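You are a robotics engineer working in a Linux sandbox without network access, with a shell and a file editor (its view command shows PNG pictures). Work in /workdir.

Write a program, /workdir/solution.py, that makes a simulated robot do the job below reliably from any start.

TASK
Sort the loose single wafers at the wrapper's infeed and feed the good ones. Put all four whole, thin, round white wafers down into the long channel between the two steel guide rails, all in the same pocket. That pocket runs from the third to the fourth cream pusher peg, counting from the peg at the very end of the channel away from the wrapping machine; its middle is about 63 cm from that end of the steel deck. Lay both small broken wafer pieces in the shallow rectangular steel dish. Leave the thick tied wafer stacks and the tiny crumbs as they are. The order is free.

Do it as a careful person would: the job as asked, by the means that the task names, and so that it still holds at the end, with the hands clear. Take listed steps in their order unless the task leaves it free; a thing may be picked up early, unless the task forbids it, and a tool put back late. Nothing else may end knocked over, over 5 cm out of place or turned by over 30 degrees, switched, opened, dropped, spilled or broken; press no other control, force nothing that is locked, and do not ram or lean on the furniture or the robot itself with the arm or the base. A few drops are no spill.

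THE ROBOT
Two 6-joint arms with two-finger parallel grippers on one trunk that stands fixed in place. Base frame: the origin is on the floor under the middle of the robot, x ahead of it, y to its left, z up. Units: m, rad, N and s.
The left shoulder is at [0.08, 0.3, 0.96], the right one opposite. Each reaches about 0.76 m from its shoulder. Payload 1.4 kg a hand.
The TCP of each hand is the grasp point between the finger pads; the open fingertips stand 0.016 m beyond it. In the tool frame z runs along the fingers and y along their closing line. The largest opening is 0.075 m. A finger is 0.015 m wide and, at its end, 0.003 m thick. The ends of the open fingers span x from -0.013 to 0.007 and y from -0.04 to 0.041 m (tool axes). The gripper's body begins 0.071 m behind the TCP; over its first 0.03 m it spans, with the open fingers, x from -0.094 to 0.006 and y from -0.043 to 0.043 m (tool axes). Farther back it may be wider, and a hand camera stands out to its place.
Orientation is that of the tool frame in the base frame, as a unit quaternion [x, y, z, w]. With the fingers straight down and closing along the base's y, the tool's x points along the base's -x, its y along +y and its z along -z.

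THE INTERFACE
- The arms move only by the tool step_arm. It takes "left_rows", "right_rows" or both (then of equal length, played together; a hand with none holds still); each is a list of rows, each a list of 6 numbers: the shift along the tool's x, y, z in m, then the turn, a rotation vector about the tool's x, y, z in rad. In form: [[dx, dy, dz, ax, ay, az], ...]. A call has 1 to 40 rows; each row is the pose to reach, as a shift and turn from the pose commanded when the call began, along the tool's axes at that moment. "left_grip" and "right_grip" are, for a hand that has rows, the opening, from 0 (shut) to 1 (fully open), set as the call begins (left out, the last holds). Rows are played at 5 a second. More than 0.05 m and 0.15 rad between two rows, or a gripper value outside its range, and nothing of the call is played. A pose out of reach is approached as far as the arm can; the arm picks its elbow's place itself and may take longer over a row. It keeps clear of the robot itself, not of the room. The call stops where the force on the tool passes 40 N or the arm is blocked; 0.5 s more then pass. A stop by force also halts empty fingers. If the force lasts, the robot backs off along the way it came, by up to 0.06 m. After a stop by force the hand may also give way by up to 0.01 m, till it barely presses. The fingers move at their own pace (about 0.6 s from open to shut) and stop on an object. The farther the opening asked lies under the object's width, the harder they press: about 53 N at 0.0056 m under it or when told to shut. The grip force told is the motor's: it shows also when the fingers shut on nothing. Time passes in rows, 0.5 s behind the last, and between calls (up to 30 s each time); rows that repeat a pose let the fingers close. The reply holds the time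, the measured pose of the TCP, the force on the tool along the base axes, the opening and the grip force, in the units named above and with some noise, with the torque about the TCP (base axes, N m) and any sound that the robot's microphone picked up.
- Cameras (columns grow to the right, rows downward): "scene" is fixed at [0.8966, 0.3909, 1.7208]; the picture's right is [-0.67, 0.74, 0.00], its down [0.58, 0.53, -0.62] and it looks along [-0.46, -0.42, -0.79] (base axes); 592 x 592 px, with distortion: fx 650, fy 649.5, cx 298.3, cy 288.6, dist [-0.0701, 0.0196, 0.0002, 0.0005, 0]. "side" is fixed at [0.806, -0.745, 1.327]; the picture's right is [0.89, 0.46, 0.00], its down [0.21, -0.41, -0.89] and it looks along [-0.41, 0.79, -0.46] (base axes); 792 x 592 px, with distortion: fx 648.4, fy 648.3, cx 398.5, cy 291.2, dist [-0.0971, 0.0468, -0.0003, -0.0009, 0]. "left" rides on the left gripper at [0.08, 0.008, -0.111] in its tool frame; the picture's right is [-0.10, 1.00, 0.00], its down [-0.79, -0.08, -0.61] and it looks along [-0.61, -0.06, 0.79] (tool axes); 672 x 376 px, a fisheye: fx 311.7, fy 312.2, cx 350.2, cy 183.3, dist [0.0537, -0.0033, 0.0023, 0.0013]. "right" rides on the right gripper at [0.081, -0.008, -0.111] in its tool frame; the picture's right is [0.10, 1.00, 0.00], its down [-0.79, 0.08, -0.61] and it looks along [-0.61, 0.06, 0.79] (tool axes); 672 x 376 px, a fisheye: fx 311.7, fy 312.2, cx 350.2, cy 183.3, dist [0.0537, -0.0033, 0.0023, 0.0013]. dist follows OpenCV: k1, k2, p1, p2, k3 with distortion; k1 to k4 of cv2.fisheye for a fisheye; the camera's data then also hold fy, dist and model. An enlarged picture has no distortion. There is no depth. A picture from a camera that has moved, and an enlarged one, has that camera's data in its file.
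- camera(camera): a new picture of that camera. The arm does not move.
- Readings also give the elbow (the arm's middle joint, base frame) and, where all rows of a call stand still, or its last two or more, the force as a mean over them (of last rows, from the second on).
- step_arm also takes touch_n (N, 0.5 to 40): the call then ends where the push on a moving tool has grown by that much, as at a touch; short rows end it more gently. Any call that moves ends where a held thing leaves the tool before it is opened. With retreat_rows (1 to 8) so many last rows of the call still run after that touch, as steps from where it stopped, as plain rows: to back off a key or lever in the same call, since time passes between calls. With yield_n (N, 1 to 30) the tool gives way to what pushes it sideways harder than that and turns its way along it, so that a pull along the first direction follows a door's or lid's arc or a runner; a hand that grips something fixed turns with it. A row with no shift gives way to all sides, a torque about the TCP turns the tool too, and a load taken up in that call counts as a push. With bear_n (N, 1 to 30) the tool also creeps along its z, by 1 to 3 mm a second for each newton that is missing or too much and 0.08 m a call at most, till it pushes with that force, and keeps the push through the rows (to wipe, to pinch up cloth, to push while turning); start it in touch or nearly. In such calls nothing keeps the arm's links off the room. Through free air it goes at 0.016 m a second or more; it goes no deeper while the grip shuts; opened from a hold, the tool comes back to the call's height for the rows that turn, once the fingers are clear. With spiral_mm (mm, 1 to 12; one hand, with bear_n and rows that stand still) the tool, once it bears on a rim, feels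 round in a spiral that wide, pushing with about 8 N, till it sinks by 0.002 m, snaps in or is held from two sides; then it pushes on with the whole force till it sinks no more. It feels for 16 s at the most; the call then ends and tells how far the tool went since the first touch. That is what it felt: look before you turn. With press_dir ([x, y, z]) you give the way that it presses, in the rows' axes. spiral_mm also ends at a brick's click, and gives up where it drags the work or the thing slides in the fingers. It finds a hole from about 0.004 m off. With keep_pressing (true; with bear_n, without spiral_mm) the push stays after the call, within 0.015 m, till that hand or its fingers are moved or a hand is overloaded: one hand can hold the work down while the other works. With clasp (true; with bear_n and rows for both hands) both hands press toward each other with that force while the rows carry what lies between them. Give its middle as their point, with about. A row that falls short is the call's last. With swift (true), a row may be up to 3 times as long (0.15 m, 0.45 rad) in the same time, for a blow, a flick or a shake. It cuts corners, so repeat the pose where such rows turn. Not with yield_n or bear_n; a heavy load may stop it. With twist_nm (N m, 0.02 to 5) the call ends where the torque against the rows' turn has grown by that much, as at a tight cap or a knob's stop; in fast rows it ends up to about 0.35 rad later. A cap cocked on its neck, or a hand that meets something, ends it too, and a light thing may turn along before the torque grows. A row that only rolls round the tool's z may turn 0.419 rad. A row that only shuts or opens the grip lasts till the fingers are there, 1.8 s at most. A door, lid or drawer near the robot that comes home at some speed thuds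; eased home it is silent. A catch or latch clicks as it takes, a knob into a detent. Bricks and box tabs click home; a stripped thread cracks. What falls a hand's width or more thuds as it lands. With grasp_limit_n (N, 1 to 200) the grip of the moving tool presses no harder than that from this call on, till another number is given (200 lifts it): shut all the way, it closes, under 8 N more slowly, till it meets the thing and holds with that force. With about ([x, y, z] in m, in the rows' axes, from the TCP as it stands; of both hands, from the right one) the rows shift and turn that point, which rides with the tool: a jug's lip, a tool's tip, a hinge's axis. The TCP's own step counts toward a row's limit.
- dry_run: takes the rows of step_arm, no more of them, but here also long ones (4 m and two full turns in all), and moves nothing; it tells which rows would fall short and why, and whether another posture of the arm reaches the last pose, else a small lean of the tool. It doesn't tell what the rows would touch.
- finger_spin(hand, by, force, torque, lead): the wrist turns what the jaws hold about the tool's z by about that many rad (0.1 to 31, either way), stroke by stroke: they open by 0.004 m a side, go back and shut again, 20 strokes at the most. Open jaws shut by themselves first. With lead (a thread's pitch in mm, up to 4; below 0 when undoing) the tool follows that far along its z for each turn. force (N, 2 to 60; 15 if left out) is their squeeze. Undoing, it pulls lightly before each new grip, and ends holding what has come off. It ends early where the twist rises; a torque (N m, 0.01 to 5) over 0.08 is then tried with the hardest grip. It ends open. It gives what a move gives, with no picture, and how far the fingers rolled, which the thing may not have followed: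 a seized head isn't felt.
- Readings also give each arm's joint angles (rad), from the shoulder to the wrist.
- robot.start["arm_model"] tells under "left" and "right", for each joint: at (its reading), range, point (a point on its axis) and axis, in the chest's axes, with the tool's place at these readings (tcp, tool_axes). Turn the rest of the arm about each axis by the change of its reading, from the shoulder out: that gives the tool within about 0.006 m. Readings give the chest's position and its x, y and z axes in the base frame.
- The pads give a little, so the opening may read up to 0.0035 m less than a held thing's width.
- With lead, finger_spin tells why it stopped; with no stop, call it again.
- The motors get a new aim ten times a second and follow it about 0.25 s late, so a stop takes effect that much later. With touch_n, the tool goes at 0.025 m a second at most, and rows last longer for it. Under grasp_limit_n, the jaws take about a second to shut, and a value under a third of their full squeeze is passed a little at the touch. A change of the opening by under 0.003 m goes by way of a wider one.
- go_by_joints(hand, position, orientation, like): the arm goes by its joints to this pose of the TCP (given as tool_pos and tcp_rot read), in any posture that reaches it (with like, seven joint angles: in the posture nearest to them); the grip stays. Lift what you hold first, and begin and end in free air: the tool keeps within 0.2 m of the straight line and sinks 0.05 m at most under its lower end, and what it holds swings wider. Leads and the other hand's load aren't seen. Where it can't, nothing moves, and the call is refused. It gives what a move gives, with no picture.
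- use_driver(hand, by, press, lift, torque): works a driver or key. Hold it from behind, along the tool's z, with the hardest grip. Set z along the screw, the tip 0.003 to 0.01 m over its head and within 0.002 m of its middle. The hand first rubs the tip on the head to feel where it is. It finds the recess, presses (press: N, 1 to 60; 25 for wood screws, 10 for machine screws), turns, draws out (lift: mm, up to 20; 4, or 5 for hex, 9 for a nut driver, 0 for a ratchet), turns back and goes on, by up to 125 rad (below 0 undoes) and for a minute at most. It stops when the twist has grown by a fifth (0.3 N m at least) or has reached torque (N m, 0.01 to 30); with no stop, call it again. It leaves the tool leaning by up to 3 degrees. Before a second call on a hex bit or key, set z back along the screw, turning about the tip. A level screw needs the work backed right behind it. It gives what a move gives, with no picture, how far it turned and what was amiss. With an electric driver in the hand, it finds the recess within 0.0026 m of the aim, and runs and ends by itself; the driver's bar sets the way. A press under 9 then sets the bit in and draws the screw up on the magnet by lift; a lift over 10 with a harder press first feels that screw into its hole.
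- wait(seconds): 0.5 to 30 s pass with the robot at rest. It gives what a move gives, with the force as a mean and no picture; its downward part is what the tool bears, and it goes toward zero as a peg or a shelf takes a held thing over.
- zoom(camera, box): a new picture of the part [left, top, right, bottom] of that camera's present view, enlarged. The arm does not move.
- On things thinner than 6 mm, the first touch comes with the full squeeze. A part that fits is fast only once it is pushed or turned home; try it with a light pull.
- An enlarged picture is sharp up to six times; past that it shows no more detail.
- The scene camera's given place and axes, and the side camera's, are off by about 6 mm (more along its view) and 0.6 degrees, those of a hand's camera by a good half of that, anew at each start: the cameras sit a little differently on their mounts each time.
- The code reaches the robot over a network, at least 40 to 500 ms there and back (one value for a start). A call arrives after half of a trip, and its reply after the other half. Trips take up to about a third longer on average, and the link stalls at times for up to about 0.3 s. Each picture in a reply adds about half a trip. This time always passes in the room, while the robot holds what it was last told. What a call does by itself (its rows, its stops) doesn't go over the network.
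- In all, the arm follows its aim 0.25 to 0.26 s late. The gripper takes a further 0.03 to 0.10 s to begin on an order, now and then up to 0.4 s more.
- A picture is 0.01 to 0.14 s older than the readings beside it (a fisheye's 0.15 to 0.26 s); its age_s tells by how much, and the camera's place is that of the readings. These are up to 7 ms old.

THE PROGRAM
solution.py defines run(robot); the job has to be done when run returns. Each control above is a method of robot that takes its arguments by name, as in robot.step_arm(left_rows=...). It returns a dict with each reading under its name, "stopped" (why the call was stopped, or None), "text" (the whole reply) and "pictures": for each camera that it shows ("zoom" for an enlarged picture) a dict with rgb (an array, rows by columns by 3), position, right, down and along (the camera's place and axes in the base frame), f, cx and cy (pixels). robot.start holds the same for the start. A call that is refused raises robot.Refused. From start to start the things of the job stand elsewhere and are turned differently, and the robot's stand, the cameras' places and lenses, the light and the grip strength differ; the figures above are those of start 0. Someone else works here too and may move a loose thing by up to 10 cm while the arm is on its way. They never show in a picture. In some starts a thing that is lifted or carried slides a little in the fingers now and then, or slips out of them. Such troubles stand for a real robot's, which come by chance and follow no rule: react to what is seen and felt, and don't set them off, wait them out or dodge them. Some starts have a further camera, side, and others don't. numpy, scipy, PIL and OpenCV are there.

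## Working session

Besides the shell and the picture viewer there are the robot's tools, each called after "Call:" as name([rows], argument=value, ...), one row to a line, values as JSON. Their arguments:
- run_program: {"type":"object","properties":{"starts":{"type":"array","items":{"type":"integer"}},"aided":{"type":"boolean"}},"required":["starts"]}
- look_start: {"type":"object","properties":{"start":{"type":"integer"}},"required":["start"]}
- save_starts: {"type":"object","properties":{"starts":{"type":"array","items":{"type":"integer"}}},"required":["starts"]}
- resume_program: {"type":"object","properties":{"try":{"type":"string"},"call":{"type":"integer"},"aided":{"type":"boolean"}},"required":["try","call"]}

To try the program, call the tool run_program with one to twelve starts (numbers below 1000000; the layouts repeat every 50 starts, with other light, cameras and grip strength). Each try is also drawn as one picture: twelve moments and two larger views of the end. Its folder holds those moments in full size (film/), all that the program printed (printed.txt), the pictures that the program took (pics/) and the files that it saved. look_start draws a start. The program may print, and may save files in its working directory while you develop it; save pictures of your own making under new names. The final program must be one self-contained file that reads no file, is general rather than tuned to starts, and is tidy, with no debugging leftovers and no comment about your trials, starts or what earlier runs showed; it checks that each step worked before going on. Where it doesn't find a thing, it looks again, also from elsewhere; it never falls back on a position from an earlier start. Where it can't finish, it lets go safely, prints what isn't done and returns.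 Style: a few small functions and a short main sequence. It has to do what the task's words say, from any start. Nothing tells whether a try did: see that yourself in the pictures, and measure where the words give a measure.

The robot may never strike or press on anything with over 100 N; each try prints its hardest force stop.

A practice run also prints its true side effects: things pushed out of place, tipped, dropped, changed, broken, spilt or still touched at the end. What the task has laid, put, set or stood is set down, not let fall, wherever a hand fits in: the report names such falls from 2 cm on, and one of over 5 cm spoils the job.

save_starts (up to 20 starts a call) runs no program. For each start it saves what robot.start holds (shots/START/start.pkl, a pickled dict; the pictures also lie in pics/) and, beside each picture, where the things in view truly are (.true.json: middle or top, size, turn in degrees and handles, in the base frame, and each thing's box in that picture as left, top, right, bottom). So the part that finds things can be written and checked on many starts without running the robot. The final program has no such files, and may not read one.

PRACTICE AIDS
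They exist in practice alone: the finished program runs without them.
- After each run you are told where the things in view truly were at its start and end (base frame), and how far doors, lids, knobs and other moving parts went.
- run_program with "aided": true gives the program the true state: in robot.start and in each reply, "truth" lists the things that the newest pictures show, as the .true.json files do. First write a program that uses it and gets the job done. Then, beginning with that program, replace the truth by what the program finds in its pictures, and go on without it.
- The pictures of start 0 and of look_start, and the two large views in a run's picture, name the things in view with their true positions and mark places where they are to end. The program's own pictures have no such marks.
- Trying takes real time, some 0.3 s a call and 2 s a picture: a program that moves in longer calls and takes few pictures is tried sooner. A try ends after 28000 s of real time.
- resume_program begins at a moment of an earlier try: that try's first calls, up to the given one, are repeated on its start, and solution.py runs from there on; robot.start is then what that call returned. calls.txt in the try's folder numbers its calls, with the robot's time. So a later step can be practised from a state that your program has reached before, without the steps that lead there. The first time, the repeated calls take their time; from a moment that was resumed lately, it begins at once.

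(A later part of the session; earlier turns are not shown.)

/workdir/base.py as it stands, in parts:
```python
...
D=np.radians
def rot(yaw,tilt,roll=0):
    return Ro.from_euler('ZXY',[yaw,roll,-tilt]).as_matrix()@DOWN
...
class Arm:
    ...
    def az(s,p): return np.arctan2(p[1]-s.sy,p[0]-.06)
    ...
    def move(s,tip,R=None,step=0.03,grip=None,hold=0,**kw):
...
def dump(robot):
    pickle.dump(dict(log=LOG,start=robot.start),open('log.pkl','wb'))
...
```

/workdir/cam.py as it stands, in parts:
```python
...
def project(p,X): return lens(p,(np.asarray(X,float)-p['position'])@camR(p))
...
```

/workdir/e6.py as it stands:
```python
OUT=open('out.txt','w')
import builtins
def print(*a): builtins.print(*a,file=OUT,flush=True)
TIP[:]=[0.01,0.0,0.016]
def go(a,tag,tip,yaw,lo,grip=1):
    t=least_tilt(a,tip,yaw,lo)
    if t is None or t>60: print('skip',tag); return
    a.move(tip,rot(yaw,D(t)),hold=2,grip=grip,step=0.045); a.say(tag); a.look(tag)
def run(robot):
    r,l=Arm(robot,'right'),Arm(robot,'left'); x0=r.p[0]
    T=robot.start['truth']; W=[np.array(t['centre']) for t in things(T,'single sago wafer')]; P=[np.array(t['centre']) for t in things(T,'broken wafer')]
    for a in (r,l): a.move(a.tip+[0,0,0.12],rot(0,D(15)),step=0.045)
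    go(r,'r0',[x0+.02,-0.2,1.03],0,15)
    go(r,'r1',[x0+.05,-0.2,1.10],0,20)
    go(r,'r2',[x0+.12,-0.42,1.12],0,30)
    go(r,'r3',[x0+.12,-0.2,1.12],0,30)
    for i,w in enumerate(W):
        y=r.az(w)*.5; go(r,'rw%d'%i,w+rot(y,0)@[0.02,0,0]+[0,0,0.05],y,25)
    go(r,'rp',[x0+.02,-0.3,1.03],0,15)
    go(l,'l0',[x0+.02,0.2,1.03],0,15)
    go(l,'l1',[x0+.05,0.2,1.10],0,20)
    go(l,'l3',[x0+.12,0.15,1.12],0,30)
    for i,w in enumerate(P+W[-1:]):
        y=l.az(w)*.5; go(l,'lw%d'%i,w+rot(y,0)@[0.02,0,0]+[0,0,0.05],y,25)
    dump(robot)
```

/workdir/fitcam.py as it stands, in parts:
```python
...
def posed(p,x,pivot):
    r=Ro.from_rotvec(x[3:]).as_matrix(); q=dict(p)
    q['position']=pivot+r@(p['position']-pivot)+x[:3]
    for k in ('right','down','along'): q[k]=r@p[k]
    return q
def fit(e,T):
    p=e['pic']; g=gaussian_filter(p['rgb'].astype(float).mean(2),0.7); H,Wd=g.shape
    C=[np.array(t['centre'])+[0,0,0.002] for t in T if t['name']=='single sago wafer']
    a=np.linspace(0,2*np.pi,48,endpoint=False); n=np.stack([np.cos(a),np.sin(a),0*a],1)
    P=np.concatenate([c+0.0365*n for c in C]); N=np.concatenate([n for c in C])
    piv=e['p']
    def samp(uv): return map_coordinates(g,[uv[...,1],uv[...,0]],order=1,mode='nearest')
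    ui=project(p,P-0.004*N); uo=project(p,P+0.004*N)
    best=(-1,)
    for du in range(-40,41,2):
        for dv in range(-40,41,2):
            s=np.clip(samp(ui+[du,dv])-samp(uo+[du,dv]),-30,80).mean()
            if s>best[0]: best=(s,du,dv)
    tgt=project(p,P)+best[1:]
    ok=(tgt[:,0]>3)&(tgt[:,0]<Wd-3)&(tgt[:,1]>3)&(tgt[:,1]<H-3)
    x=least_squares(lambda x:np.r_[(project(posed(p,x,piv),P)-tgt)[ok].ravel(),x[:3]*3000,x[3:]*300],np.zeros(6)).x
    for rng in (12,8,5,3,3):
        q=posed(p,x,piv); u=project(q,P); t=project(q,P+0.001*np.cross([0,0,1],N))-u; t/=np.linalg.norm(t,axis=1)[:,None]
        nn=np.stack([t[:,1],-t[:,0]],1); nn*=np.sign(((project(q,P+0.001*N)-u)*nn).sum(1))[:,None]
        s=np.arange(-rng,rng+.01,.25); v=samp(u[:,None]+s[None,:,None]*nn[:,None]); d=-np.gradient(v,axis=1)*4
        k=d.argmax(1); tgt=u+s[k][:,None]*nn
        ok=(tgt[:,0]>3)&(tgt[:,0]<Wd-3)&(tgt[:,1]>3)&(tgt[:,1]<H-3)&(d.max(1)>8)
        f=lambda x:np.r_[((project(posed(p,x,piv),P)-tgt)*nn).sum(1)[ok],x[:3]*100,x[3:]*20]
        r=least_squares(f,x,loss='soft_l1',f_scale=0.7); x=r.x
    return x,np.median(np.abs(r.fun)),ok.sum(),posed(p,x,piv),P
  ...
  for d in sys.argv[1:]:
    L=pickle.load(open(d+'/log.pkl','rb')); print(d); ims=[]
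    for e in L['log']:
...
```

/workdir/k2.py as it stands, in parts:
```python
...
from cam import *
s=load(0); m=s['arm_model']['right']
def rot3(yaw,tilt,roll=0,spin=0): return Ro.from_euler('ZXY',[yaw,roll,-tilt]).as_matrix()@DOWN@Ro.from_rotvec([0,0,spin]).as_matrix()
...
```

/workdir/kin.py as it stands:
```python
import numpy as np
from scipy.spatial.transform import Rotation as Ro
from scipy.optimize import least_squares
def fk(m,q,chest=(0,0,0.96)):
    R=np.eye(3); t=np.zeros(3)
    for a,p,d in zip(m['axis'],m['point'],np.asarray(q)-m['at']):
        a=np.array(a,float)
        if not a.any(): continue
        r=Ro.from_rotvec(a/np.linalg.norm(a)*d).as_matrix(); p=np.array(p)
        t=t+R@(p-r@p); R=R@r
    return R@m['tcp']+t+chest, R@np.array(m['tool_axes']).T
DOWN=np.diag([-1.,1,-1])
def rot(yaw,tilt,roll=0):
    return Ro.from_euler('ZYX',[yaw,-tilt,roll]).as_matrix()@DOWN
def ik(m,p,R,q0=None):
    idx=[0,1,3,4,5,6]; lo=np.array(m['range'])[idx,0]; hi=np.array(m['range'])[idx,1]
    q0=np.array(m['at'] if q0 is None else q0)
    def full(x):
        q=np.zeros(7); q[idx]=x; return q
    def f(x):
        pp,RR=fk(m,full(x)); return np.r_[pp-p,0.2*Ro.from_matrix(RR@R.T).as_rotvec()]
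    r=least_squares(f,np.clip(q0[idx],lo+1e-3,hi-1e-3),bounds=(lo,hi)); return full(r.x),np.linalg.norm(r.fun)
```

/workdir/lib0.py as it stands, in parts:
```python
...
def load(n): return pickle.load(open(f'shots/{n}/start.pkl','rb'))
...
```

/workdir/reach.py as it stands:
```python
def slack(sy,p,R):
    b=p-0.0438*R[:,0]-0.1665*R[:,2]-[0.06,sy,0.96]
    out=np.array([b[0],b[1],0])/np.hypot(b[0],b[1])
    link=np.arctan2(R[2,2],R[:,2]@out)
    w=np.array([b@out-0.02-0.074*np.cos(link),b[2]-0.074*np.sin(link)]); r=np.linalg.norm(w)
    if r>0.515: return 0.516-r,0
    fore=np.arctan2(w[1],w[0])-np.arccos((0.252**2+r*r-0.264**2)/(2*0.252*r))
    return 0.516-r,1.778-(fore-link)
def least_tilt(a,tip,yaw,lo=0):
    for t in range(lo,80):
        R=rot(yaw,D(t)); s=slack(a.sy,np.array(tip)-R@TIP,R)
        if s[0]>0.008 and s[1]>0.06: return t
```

View /workdir/my/m.png

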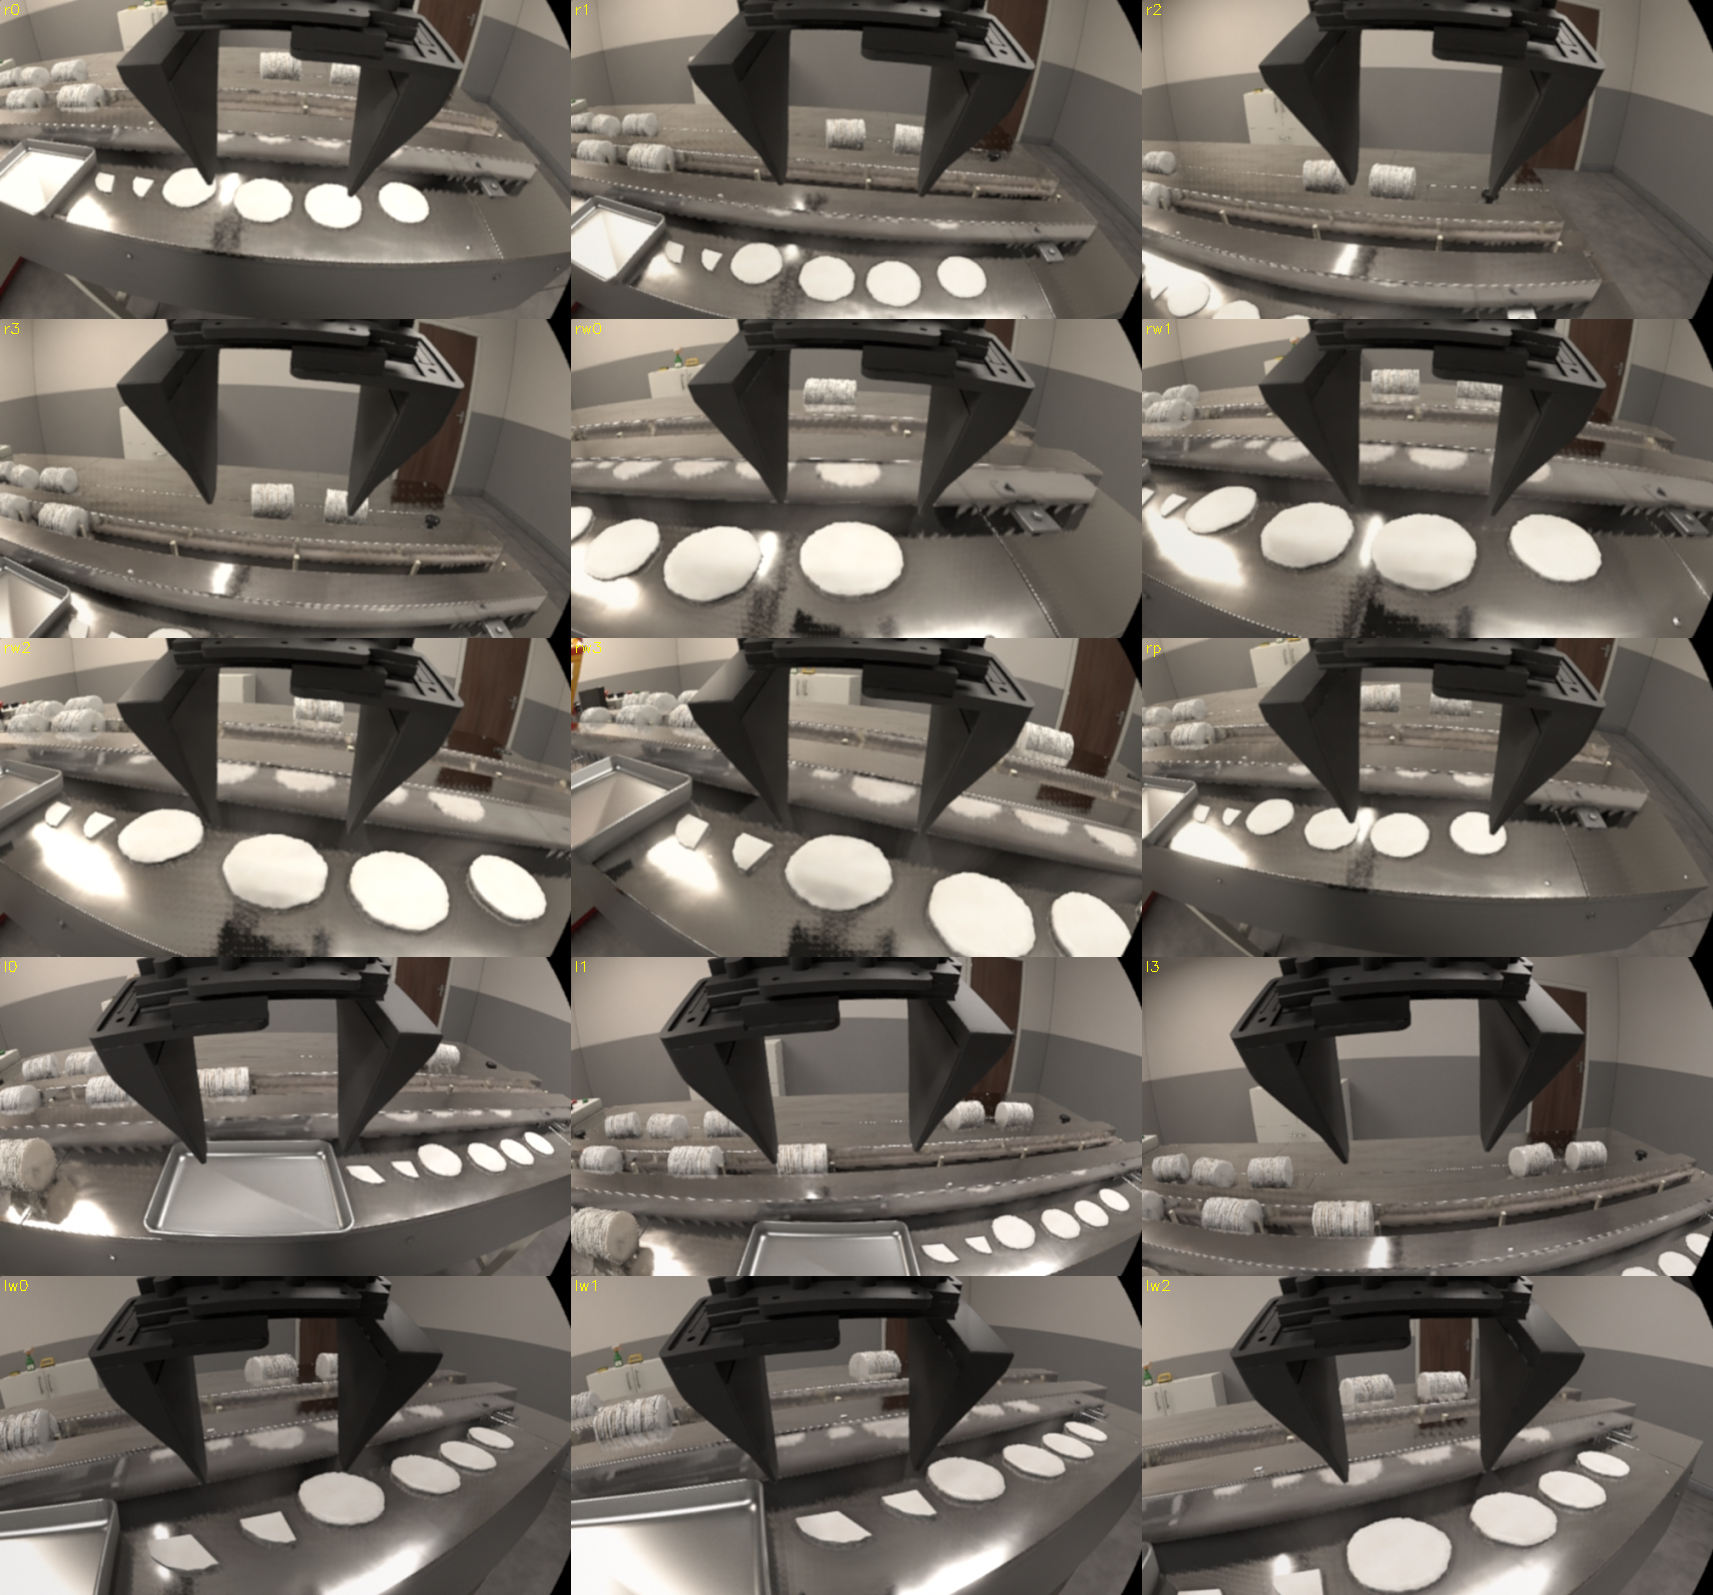

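```bash
cd /workdir; cat > mdl.py <<'E'
from fitcam import *
import sys
from kin import fk
def edges(e,T):
    x,res,n,q,P=fit(e,T)
    g=gaussian_filter(q['rgb'].astype(float).mean(2),0.7); H,Wd=g.shape
    a=np.linspace(0,2*np.pi,48,endpoint=False); N=np.tile(np.stack([np.cos(a),np.sin(a),0*a],1),(len(P)//48,1))
    u=project(q,P); t=project(q,P+0.001*np.cross([0,0,1],N))-u; t/=np.linalg.norm(t,axis=1)[:,None]
    nn=np.stack([t[:,1],-t[:,0]],1); nn*=np.sign(((project(q,P+0.001*N)-u)*nn).sum(1))[:,None]
    s=np.arange(-3,3.01,.25); uv=u[:,None]+s[None,:,None]*nn[:,None]
    v=map_coordinates(g,[uv[...,1],uv[...,0]],order=1,mode='nearest'); d=-np.gradient(v,axis=1)*4
    tgt=u+s[d.argmax(1)][:,None]*nn
    ok=(tgt[:,0]>3)&(tgt[:,0]<Wd-3)&(tgt[:,1]>3)&(tgt[:,1]<H-3)&(d.max(1)>10)
    return P[ok],tgt[ok],nn[ok],res,x
def jac(m,q):
    R=np.eye(3); t=np.zeros(3); A=[];Pn=[]
    for a,p,d in zip(m['axis'],m['point'],np.asarray(q)-m['at']):
        a=np.array(a,float)
        if not a.any(): continue
        A.append(R@a); Pn.append(R@p+t+[0,0,.96])
        r=Ro.from_rotvec(a/np.linalg.norm(a)*d).as_matrix(); p=np.array(p)
        t=t+R@(p-r@p); R=R@r
    return np.array(A),np.array(Pn)
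def pose(e,x,mode):
    A,Pn=e['J']; piv=e['p']; w=np.zeros(3); t=np.zeros(3)
    if mode==0:
        w=e['R']@x[:3]; t=e['R']@x[3:6]+x[6:9]
    else:
        d=x[:6].copy()
        if mode>=2:
            com=[(Pn[1]+Pn[2])/2,(Pn[2]+Pn[3])/2,(Pn[4]+piv)/2]; ms=[1.2,1.0,1.0]; first=[0,1,2]
            tau=np.array([sum(mm*A[j]@np.cross(c-Pn[j],[0,0,-9.8]) for c,mm,k in zip(com,ms,[1,2,5]) if j<=k) for j in range(6)])
            d+=tau*x[12:18]
        w=d@A; t=sum(d[j]*np.cross(A[j],piv-Pn[j]) for j in range(6))
        w=w+e['R']@x[6:9]; t=t+e['R']@x[9:12]
    return np.r_[t,w]
for d in sys.argv[1:]:
  L=pickle.load(open(d+'/log.pkl','rb'))
  for h in ('right','left'):
    E=[]
    for e in L['log']:
        if e['hand']!=h or e['cam']!=h: continue
        if len([t for t in e['truth'] if t['name']=='single sago wafer'])<2: continue
        e['obs']=edges(e,e['truth'])
        if e['obs'][3]>0.6 or len(e['obs'][0])<70: continue
        e['J']=jac(L['start']['arm_model'][h],e['q']); E.append(e)
    if len(E)<4: continue
    for mode,pr in ((0,np.r_[[.05]*3,[.01]*3,[.02]*3]),(1,np.r_[[.04]*6,[.005]*3,[.003]*3]),(2,np.r_[[.04]*6,[.005]*3,[.003]*3,[.005]*6])):
        def one(e,x):
            P,t,nn=e['obs'][:3]; return ((project(posed(e['pic'],pose(e,x,mode),e['p']),P)-t)*nn).sum(1)
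        r=least_squares(lambda x:np.concatenate([one(e,x) for e in E]+[3*x/pr]),pr*0,loss='soft_l1',x_scale=pr)
        print(d[5:],h[0],len(E),'mode',mode,'px',[round(float(np.sqrt((one(e,r.x)**2).mean())),1) for e in E],'' if mode==0 else np.degrees(r.x[:6]).round(1),'' if mode==0 else (r.x[9:12]*1e3).round(1))
E
python3 mdl.py runs/015_start52 runs/015_start55 runs/006_start{0,1,5,8}
```

```text
015_start52 r 7 mode 0 px [2.5, 3.1, 2.6, 1.5, 1.4, 1.5, 1.7]  
015_start52 r 7 mode 1 px [1.0, 0.7, 1.7, 1.0, 0.9, 1.9, 0.8] [-0.5  1.7  0.3  2.6 -0.9  0.1] [-15.    2.7  -2.1]
015_start52 r 7 mode 2 px [0.9, 0.7, 1.4, 0.9, 0.9, 1.7, 0.7] [-0.4 -1.   0.6  1.8 -0.7  0.2] [-16.4   2.3   4.6]
015_start52 l 6 mode 0 px [0.6, 0.5, 1.2, 1.6, 1.1, 3.7]  
015_start52 l 6 mode 1 px [0.9, 0.7, 1.5, 1.6, 0.8, 1.9] [-0.2 -1.4  3.6 -4.5 -1.   0.7] [-3.5 -4.8 -8.4]
015_start52 l 6 mode 2 px [0.5, 0.6, 0.8, 1.7, 1.0, 1.0] [ 0.1  0.3 -3.  -3.2 -1.5  1. ] [-3.8 -1.4  0.1]
015_start55 r 6 mode 0 px [1.3, 1.0, 1.8, 1.4, 2.1, 3.0]  
015_start55 r 6 mode 1 px [0.5, 0.6, 1.1, 1.0, 1.5, 0.8] [-1.   2.3 -1.2  3.4  0.1  0.6] [-14.1   8.6  -1.7]
015_start55 r 6 mode 2 px [0.5, 0.6, 1.1, 0.9, 1.4, 0.8] [-1.   2.  -3.1  4.   0.   0.7] [-14.1   8.1   1.2]
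015_start55 l 5 mode 0 px [0.6, 0.8, 1.1, 1.0, 1.2]  
015_start55 l 5 mode 1 px [0.6, 0.6, 1.1, 0.7, 1.1] [ 0.5  0.4  0.4 -2.1  0.9 -2.5] [-2.9  1.  -0.7]
015_start55 l 5 mode 2 px [0.6, 0.6, 1.1, 0.7, 1.0] [ 0.5 -0.9  1.7 -2.4  1.  -2.5] [-3.8  0.4  0.6]
006_start0 r 5 mode 0 px [0.7, 1.0, 0.9, 1.2, 0.9]  
006_start0 r 5 mode 1 px [0.8, 1.0, 0.8, 1.0, 0.9] [ 0.4  1.1 -0.9  2.3  1.7 -1.4] [-13.6   1.9  -3.8]
006_start0 r 5 mode 2 px [0.8, 1.0, 0.8, 1.0, 0.9] [ 0.4  1.1 -0.7  2.3  1.7 -1.4] [-13.6   1.9  -3.6]
006_start0 l 4 mode 0 px [1.0, 2.5, 6.9, 1.2]  
006_start0 l 4 mode 1 px [2.3, 1.1, 20.3, 1.4] [-0.5 -0.4  2.8 -3.7  0.2 -2.8] [-0.6 -9.1 -9.1]
006_start0 l 4 mode 2 px [3.3, 1.2, 8.5, 3.3] [  2.9  33.   13.5 -25.    1.5   0.5] [ 11.   28.3 -29.5]
006_start1 r 5 mode 0 px [0.7, 1.1, 1.1, 1.4, 1.0]  
006_start1 r 5 mode 1 px [0.7, 0.9, 0.9, 1.2, 1.3] [ 0.2  1.4 -1.1  6.6  2.4  0.6] [-14.6   7.7  -1.5]
006_start1 r 5 mode 2 px [0.8, 0.8, 0.9, 1.1, 1.2] [ 0.5 -0.3 -0.8  5.1  2.1  0.8] [-13.8   4.6   4.9]
006_start1 l 4 mode 0 px [1.0, 0.9, 0.8, 1.2]  
006_start1 l 4 mode 1 px [0.8, 0.9, 0.8, 1.1] [ 2.2  0.2  0.5 -1.9  2.8 -1.9] [-6.9 -3.1 -8.4]
006_start1 l 4 mode 2 px [0.7, 0.8, 0.8, 1.0] [ 2.2 -2.9  0.7 -2.5  3.3 -2. ] [-3.5 -5.7 -0.7]
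006_start5 r 6 mode 0 px [0.9, 2.1, 3.3, 1.3, 9.9, 4.0]  
006_start5 r 6 mode 1 px [1.4, 2.0, 2.4, 1.7, 6.9, 3.1] [-1.1  3.8 -5.2  6.9  0.3  1.5] [-1.2  1.1 -4. ]
006_start5 r 6 mode 2 px [0.9, 1.1, 1.1, 1.1, 0.9, 1.3] [-0.4  4.1 11.1  7.5  1.7  2.1] [-22.4  -0.6  -4. ]
006_start5 l 4 mode 0 px [0.8, 0.9, 0.9, 1.1]  
006_start5 l 4 mode 1 px [0.7, 0.8, 0.8, 1.0] [ 0.9  0.5  0.   0.3  0.7 -1.6] [-9.6  2.4 -2.7]
006_start5 l 4 mode 2 px [0.7, 0.8, 0.9, 0.9] [ 0.9 -0.5  0.2 -0.1  0.9 -1.6] [-8.5  1.9 -0.6]
006_start8 r 6 mode 0 px [0.6, 1.1, 0.9, 1.0, 1.6, 2.5]  
006_start8 r 6 mode 1 px [0.6, 0.7, 0.7, 1.0, 0.8, 1.3] [-0.2  1.9 -1.5  4.3 -0.8 -3.2] [-10.7   2.3  -3.7]
006_start8 r 6 mode 2 px [0.6, 0.6, 0.7, 0.9, 0.8, 1.1] [-0.1 -0.3 -0.5  3.4 -0.5 -3.2] [-11.6   3.2   1.5]
006_start8 l 4 mode 0 px [0.7, 1.5, 1.3, 1.4]  
006_start8 l 4 mode 1 px [0.7, 0.8, 0.9, 1.0] [ 0.3  1.4 -0.8  3.  -1.2  3.2] [-8.8  7.2 -4.6]
006_start8 l 4 mode 2 px [0.6, 0.7, 0.9, 1.0] [ 0.2 -0.2 -1.2  2.6 -0.9  3.1] [-7.1  5.2 -0.7]
```

```bash
cd /workdir; python3 - <<'E'
import pickle,cv2,numpy as np
from PIL import Image
ims=[]
for d in ('015_start52','015_start55'):
    L=pickle.load(open(f'runs/{d}/log.pkl','rb'))['log']
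    for e in L:
        if e['tag'] in('r1','r3'):
            im=e['pic']['rgb'][::-1,::-1]; y0=160 if e['tag']=='r1' else 230
            ims.append(cv2.resize(im[y0:y0+130,60:672],None,fx=2.8,fy=2.8,interpolation=cv2.INTER_CUBIC))
Image.fromarray(np.vstack(ims)).save('my/m.png')
E
```

```text
(no output)
```

View /workdir/my/m.png

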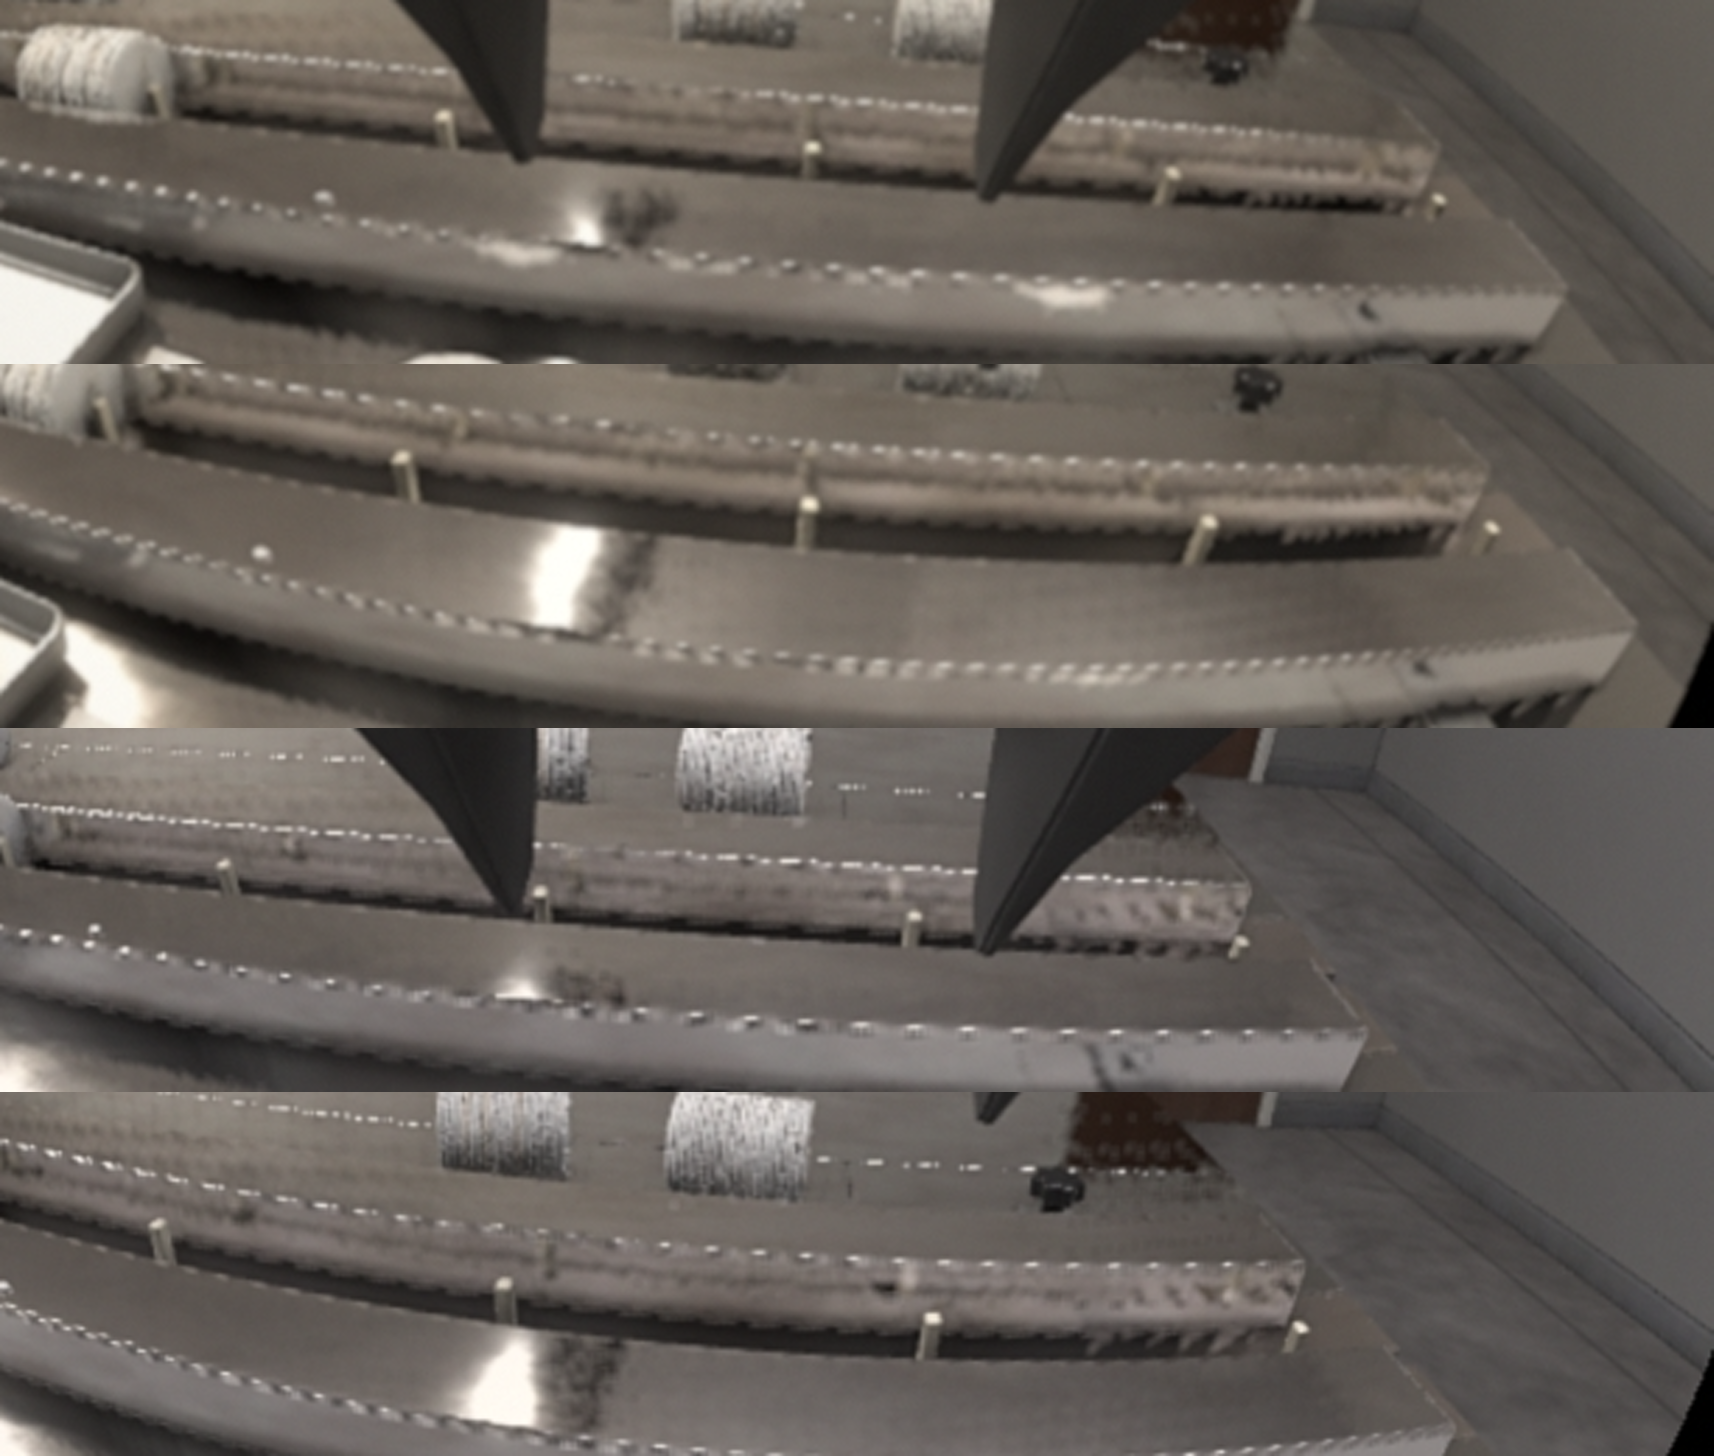

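```bash
cd /workdir; python3 - <<'E'
s=open('e6.py').read()
i=s.index("    go(r,'r0'")
s=s[:i]+'''    go(r,'rA',[x0+.05,-0.2,1.10],0,24)
    go(r,'rB',[x0+.12,-0.3,1.12],0,30)
    go(r,'rC',[x0+.03,-0.05,1.08],0,22)
    for i,w in enumerate(W):
        y=r.az(w)*.5; go(r,'rw%d'%i,w+rot(y,0)@[0.03,0,0]+[0,0,0.035 if i%2 else 0.02],y,30)
    r.move(r.ctip+[0,0,0.05])
    r.move([x0+.02,-0.3,1.03],rot(0,D(15)),step=0.045)
    go(l,'lA',[x0+.02,0.12,1.06],0,20)
    go(l,'lB',[x0+.02,0.28,1.06],0,20)
    go(l,'lC',[x0+.12,0.1,1.12],0,30)
    for i,w in enumerate(P[::-1]+W[-1:]):
        y=l.az(w)*.5; go(l,'lw%d'%i,w+rot(y,0)@[0.02,0,0]+[0,0,0.045],y,25)
    dump(robot)
'''
s=s.replace("T=robot.start['truth'];","T=robot.start['truth'];")
open('e7.py','w').write(s)
E
cat base.py reach.py e7.py > solution.py
```

```text
(no output)
```

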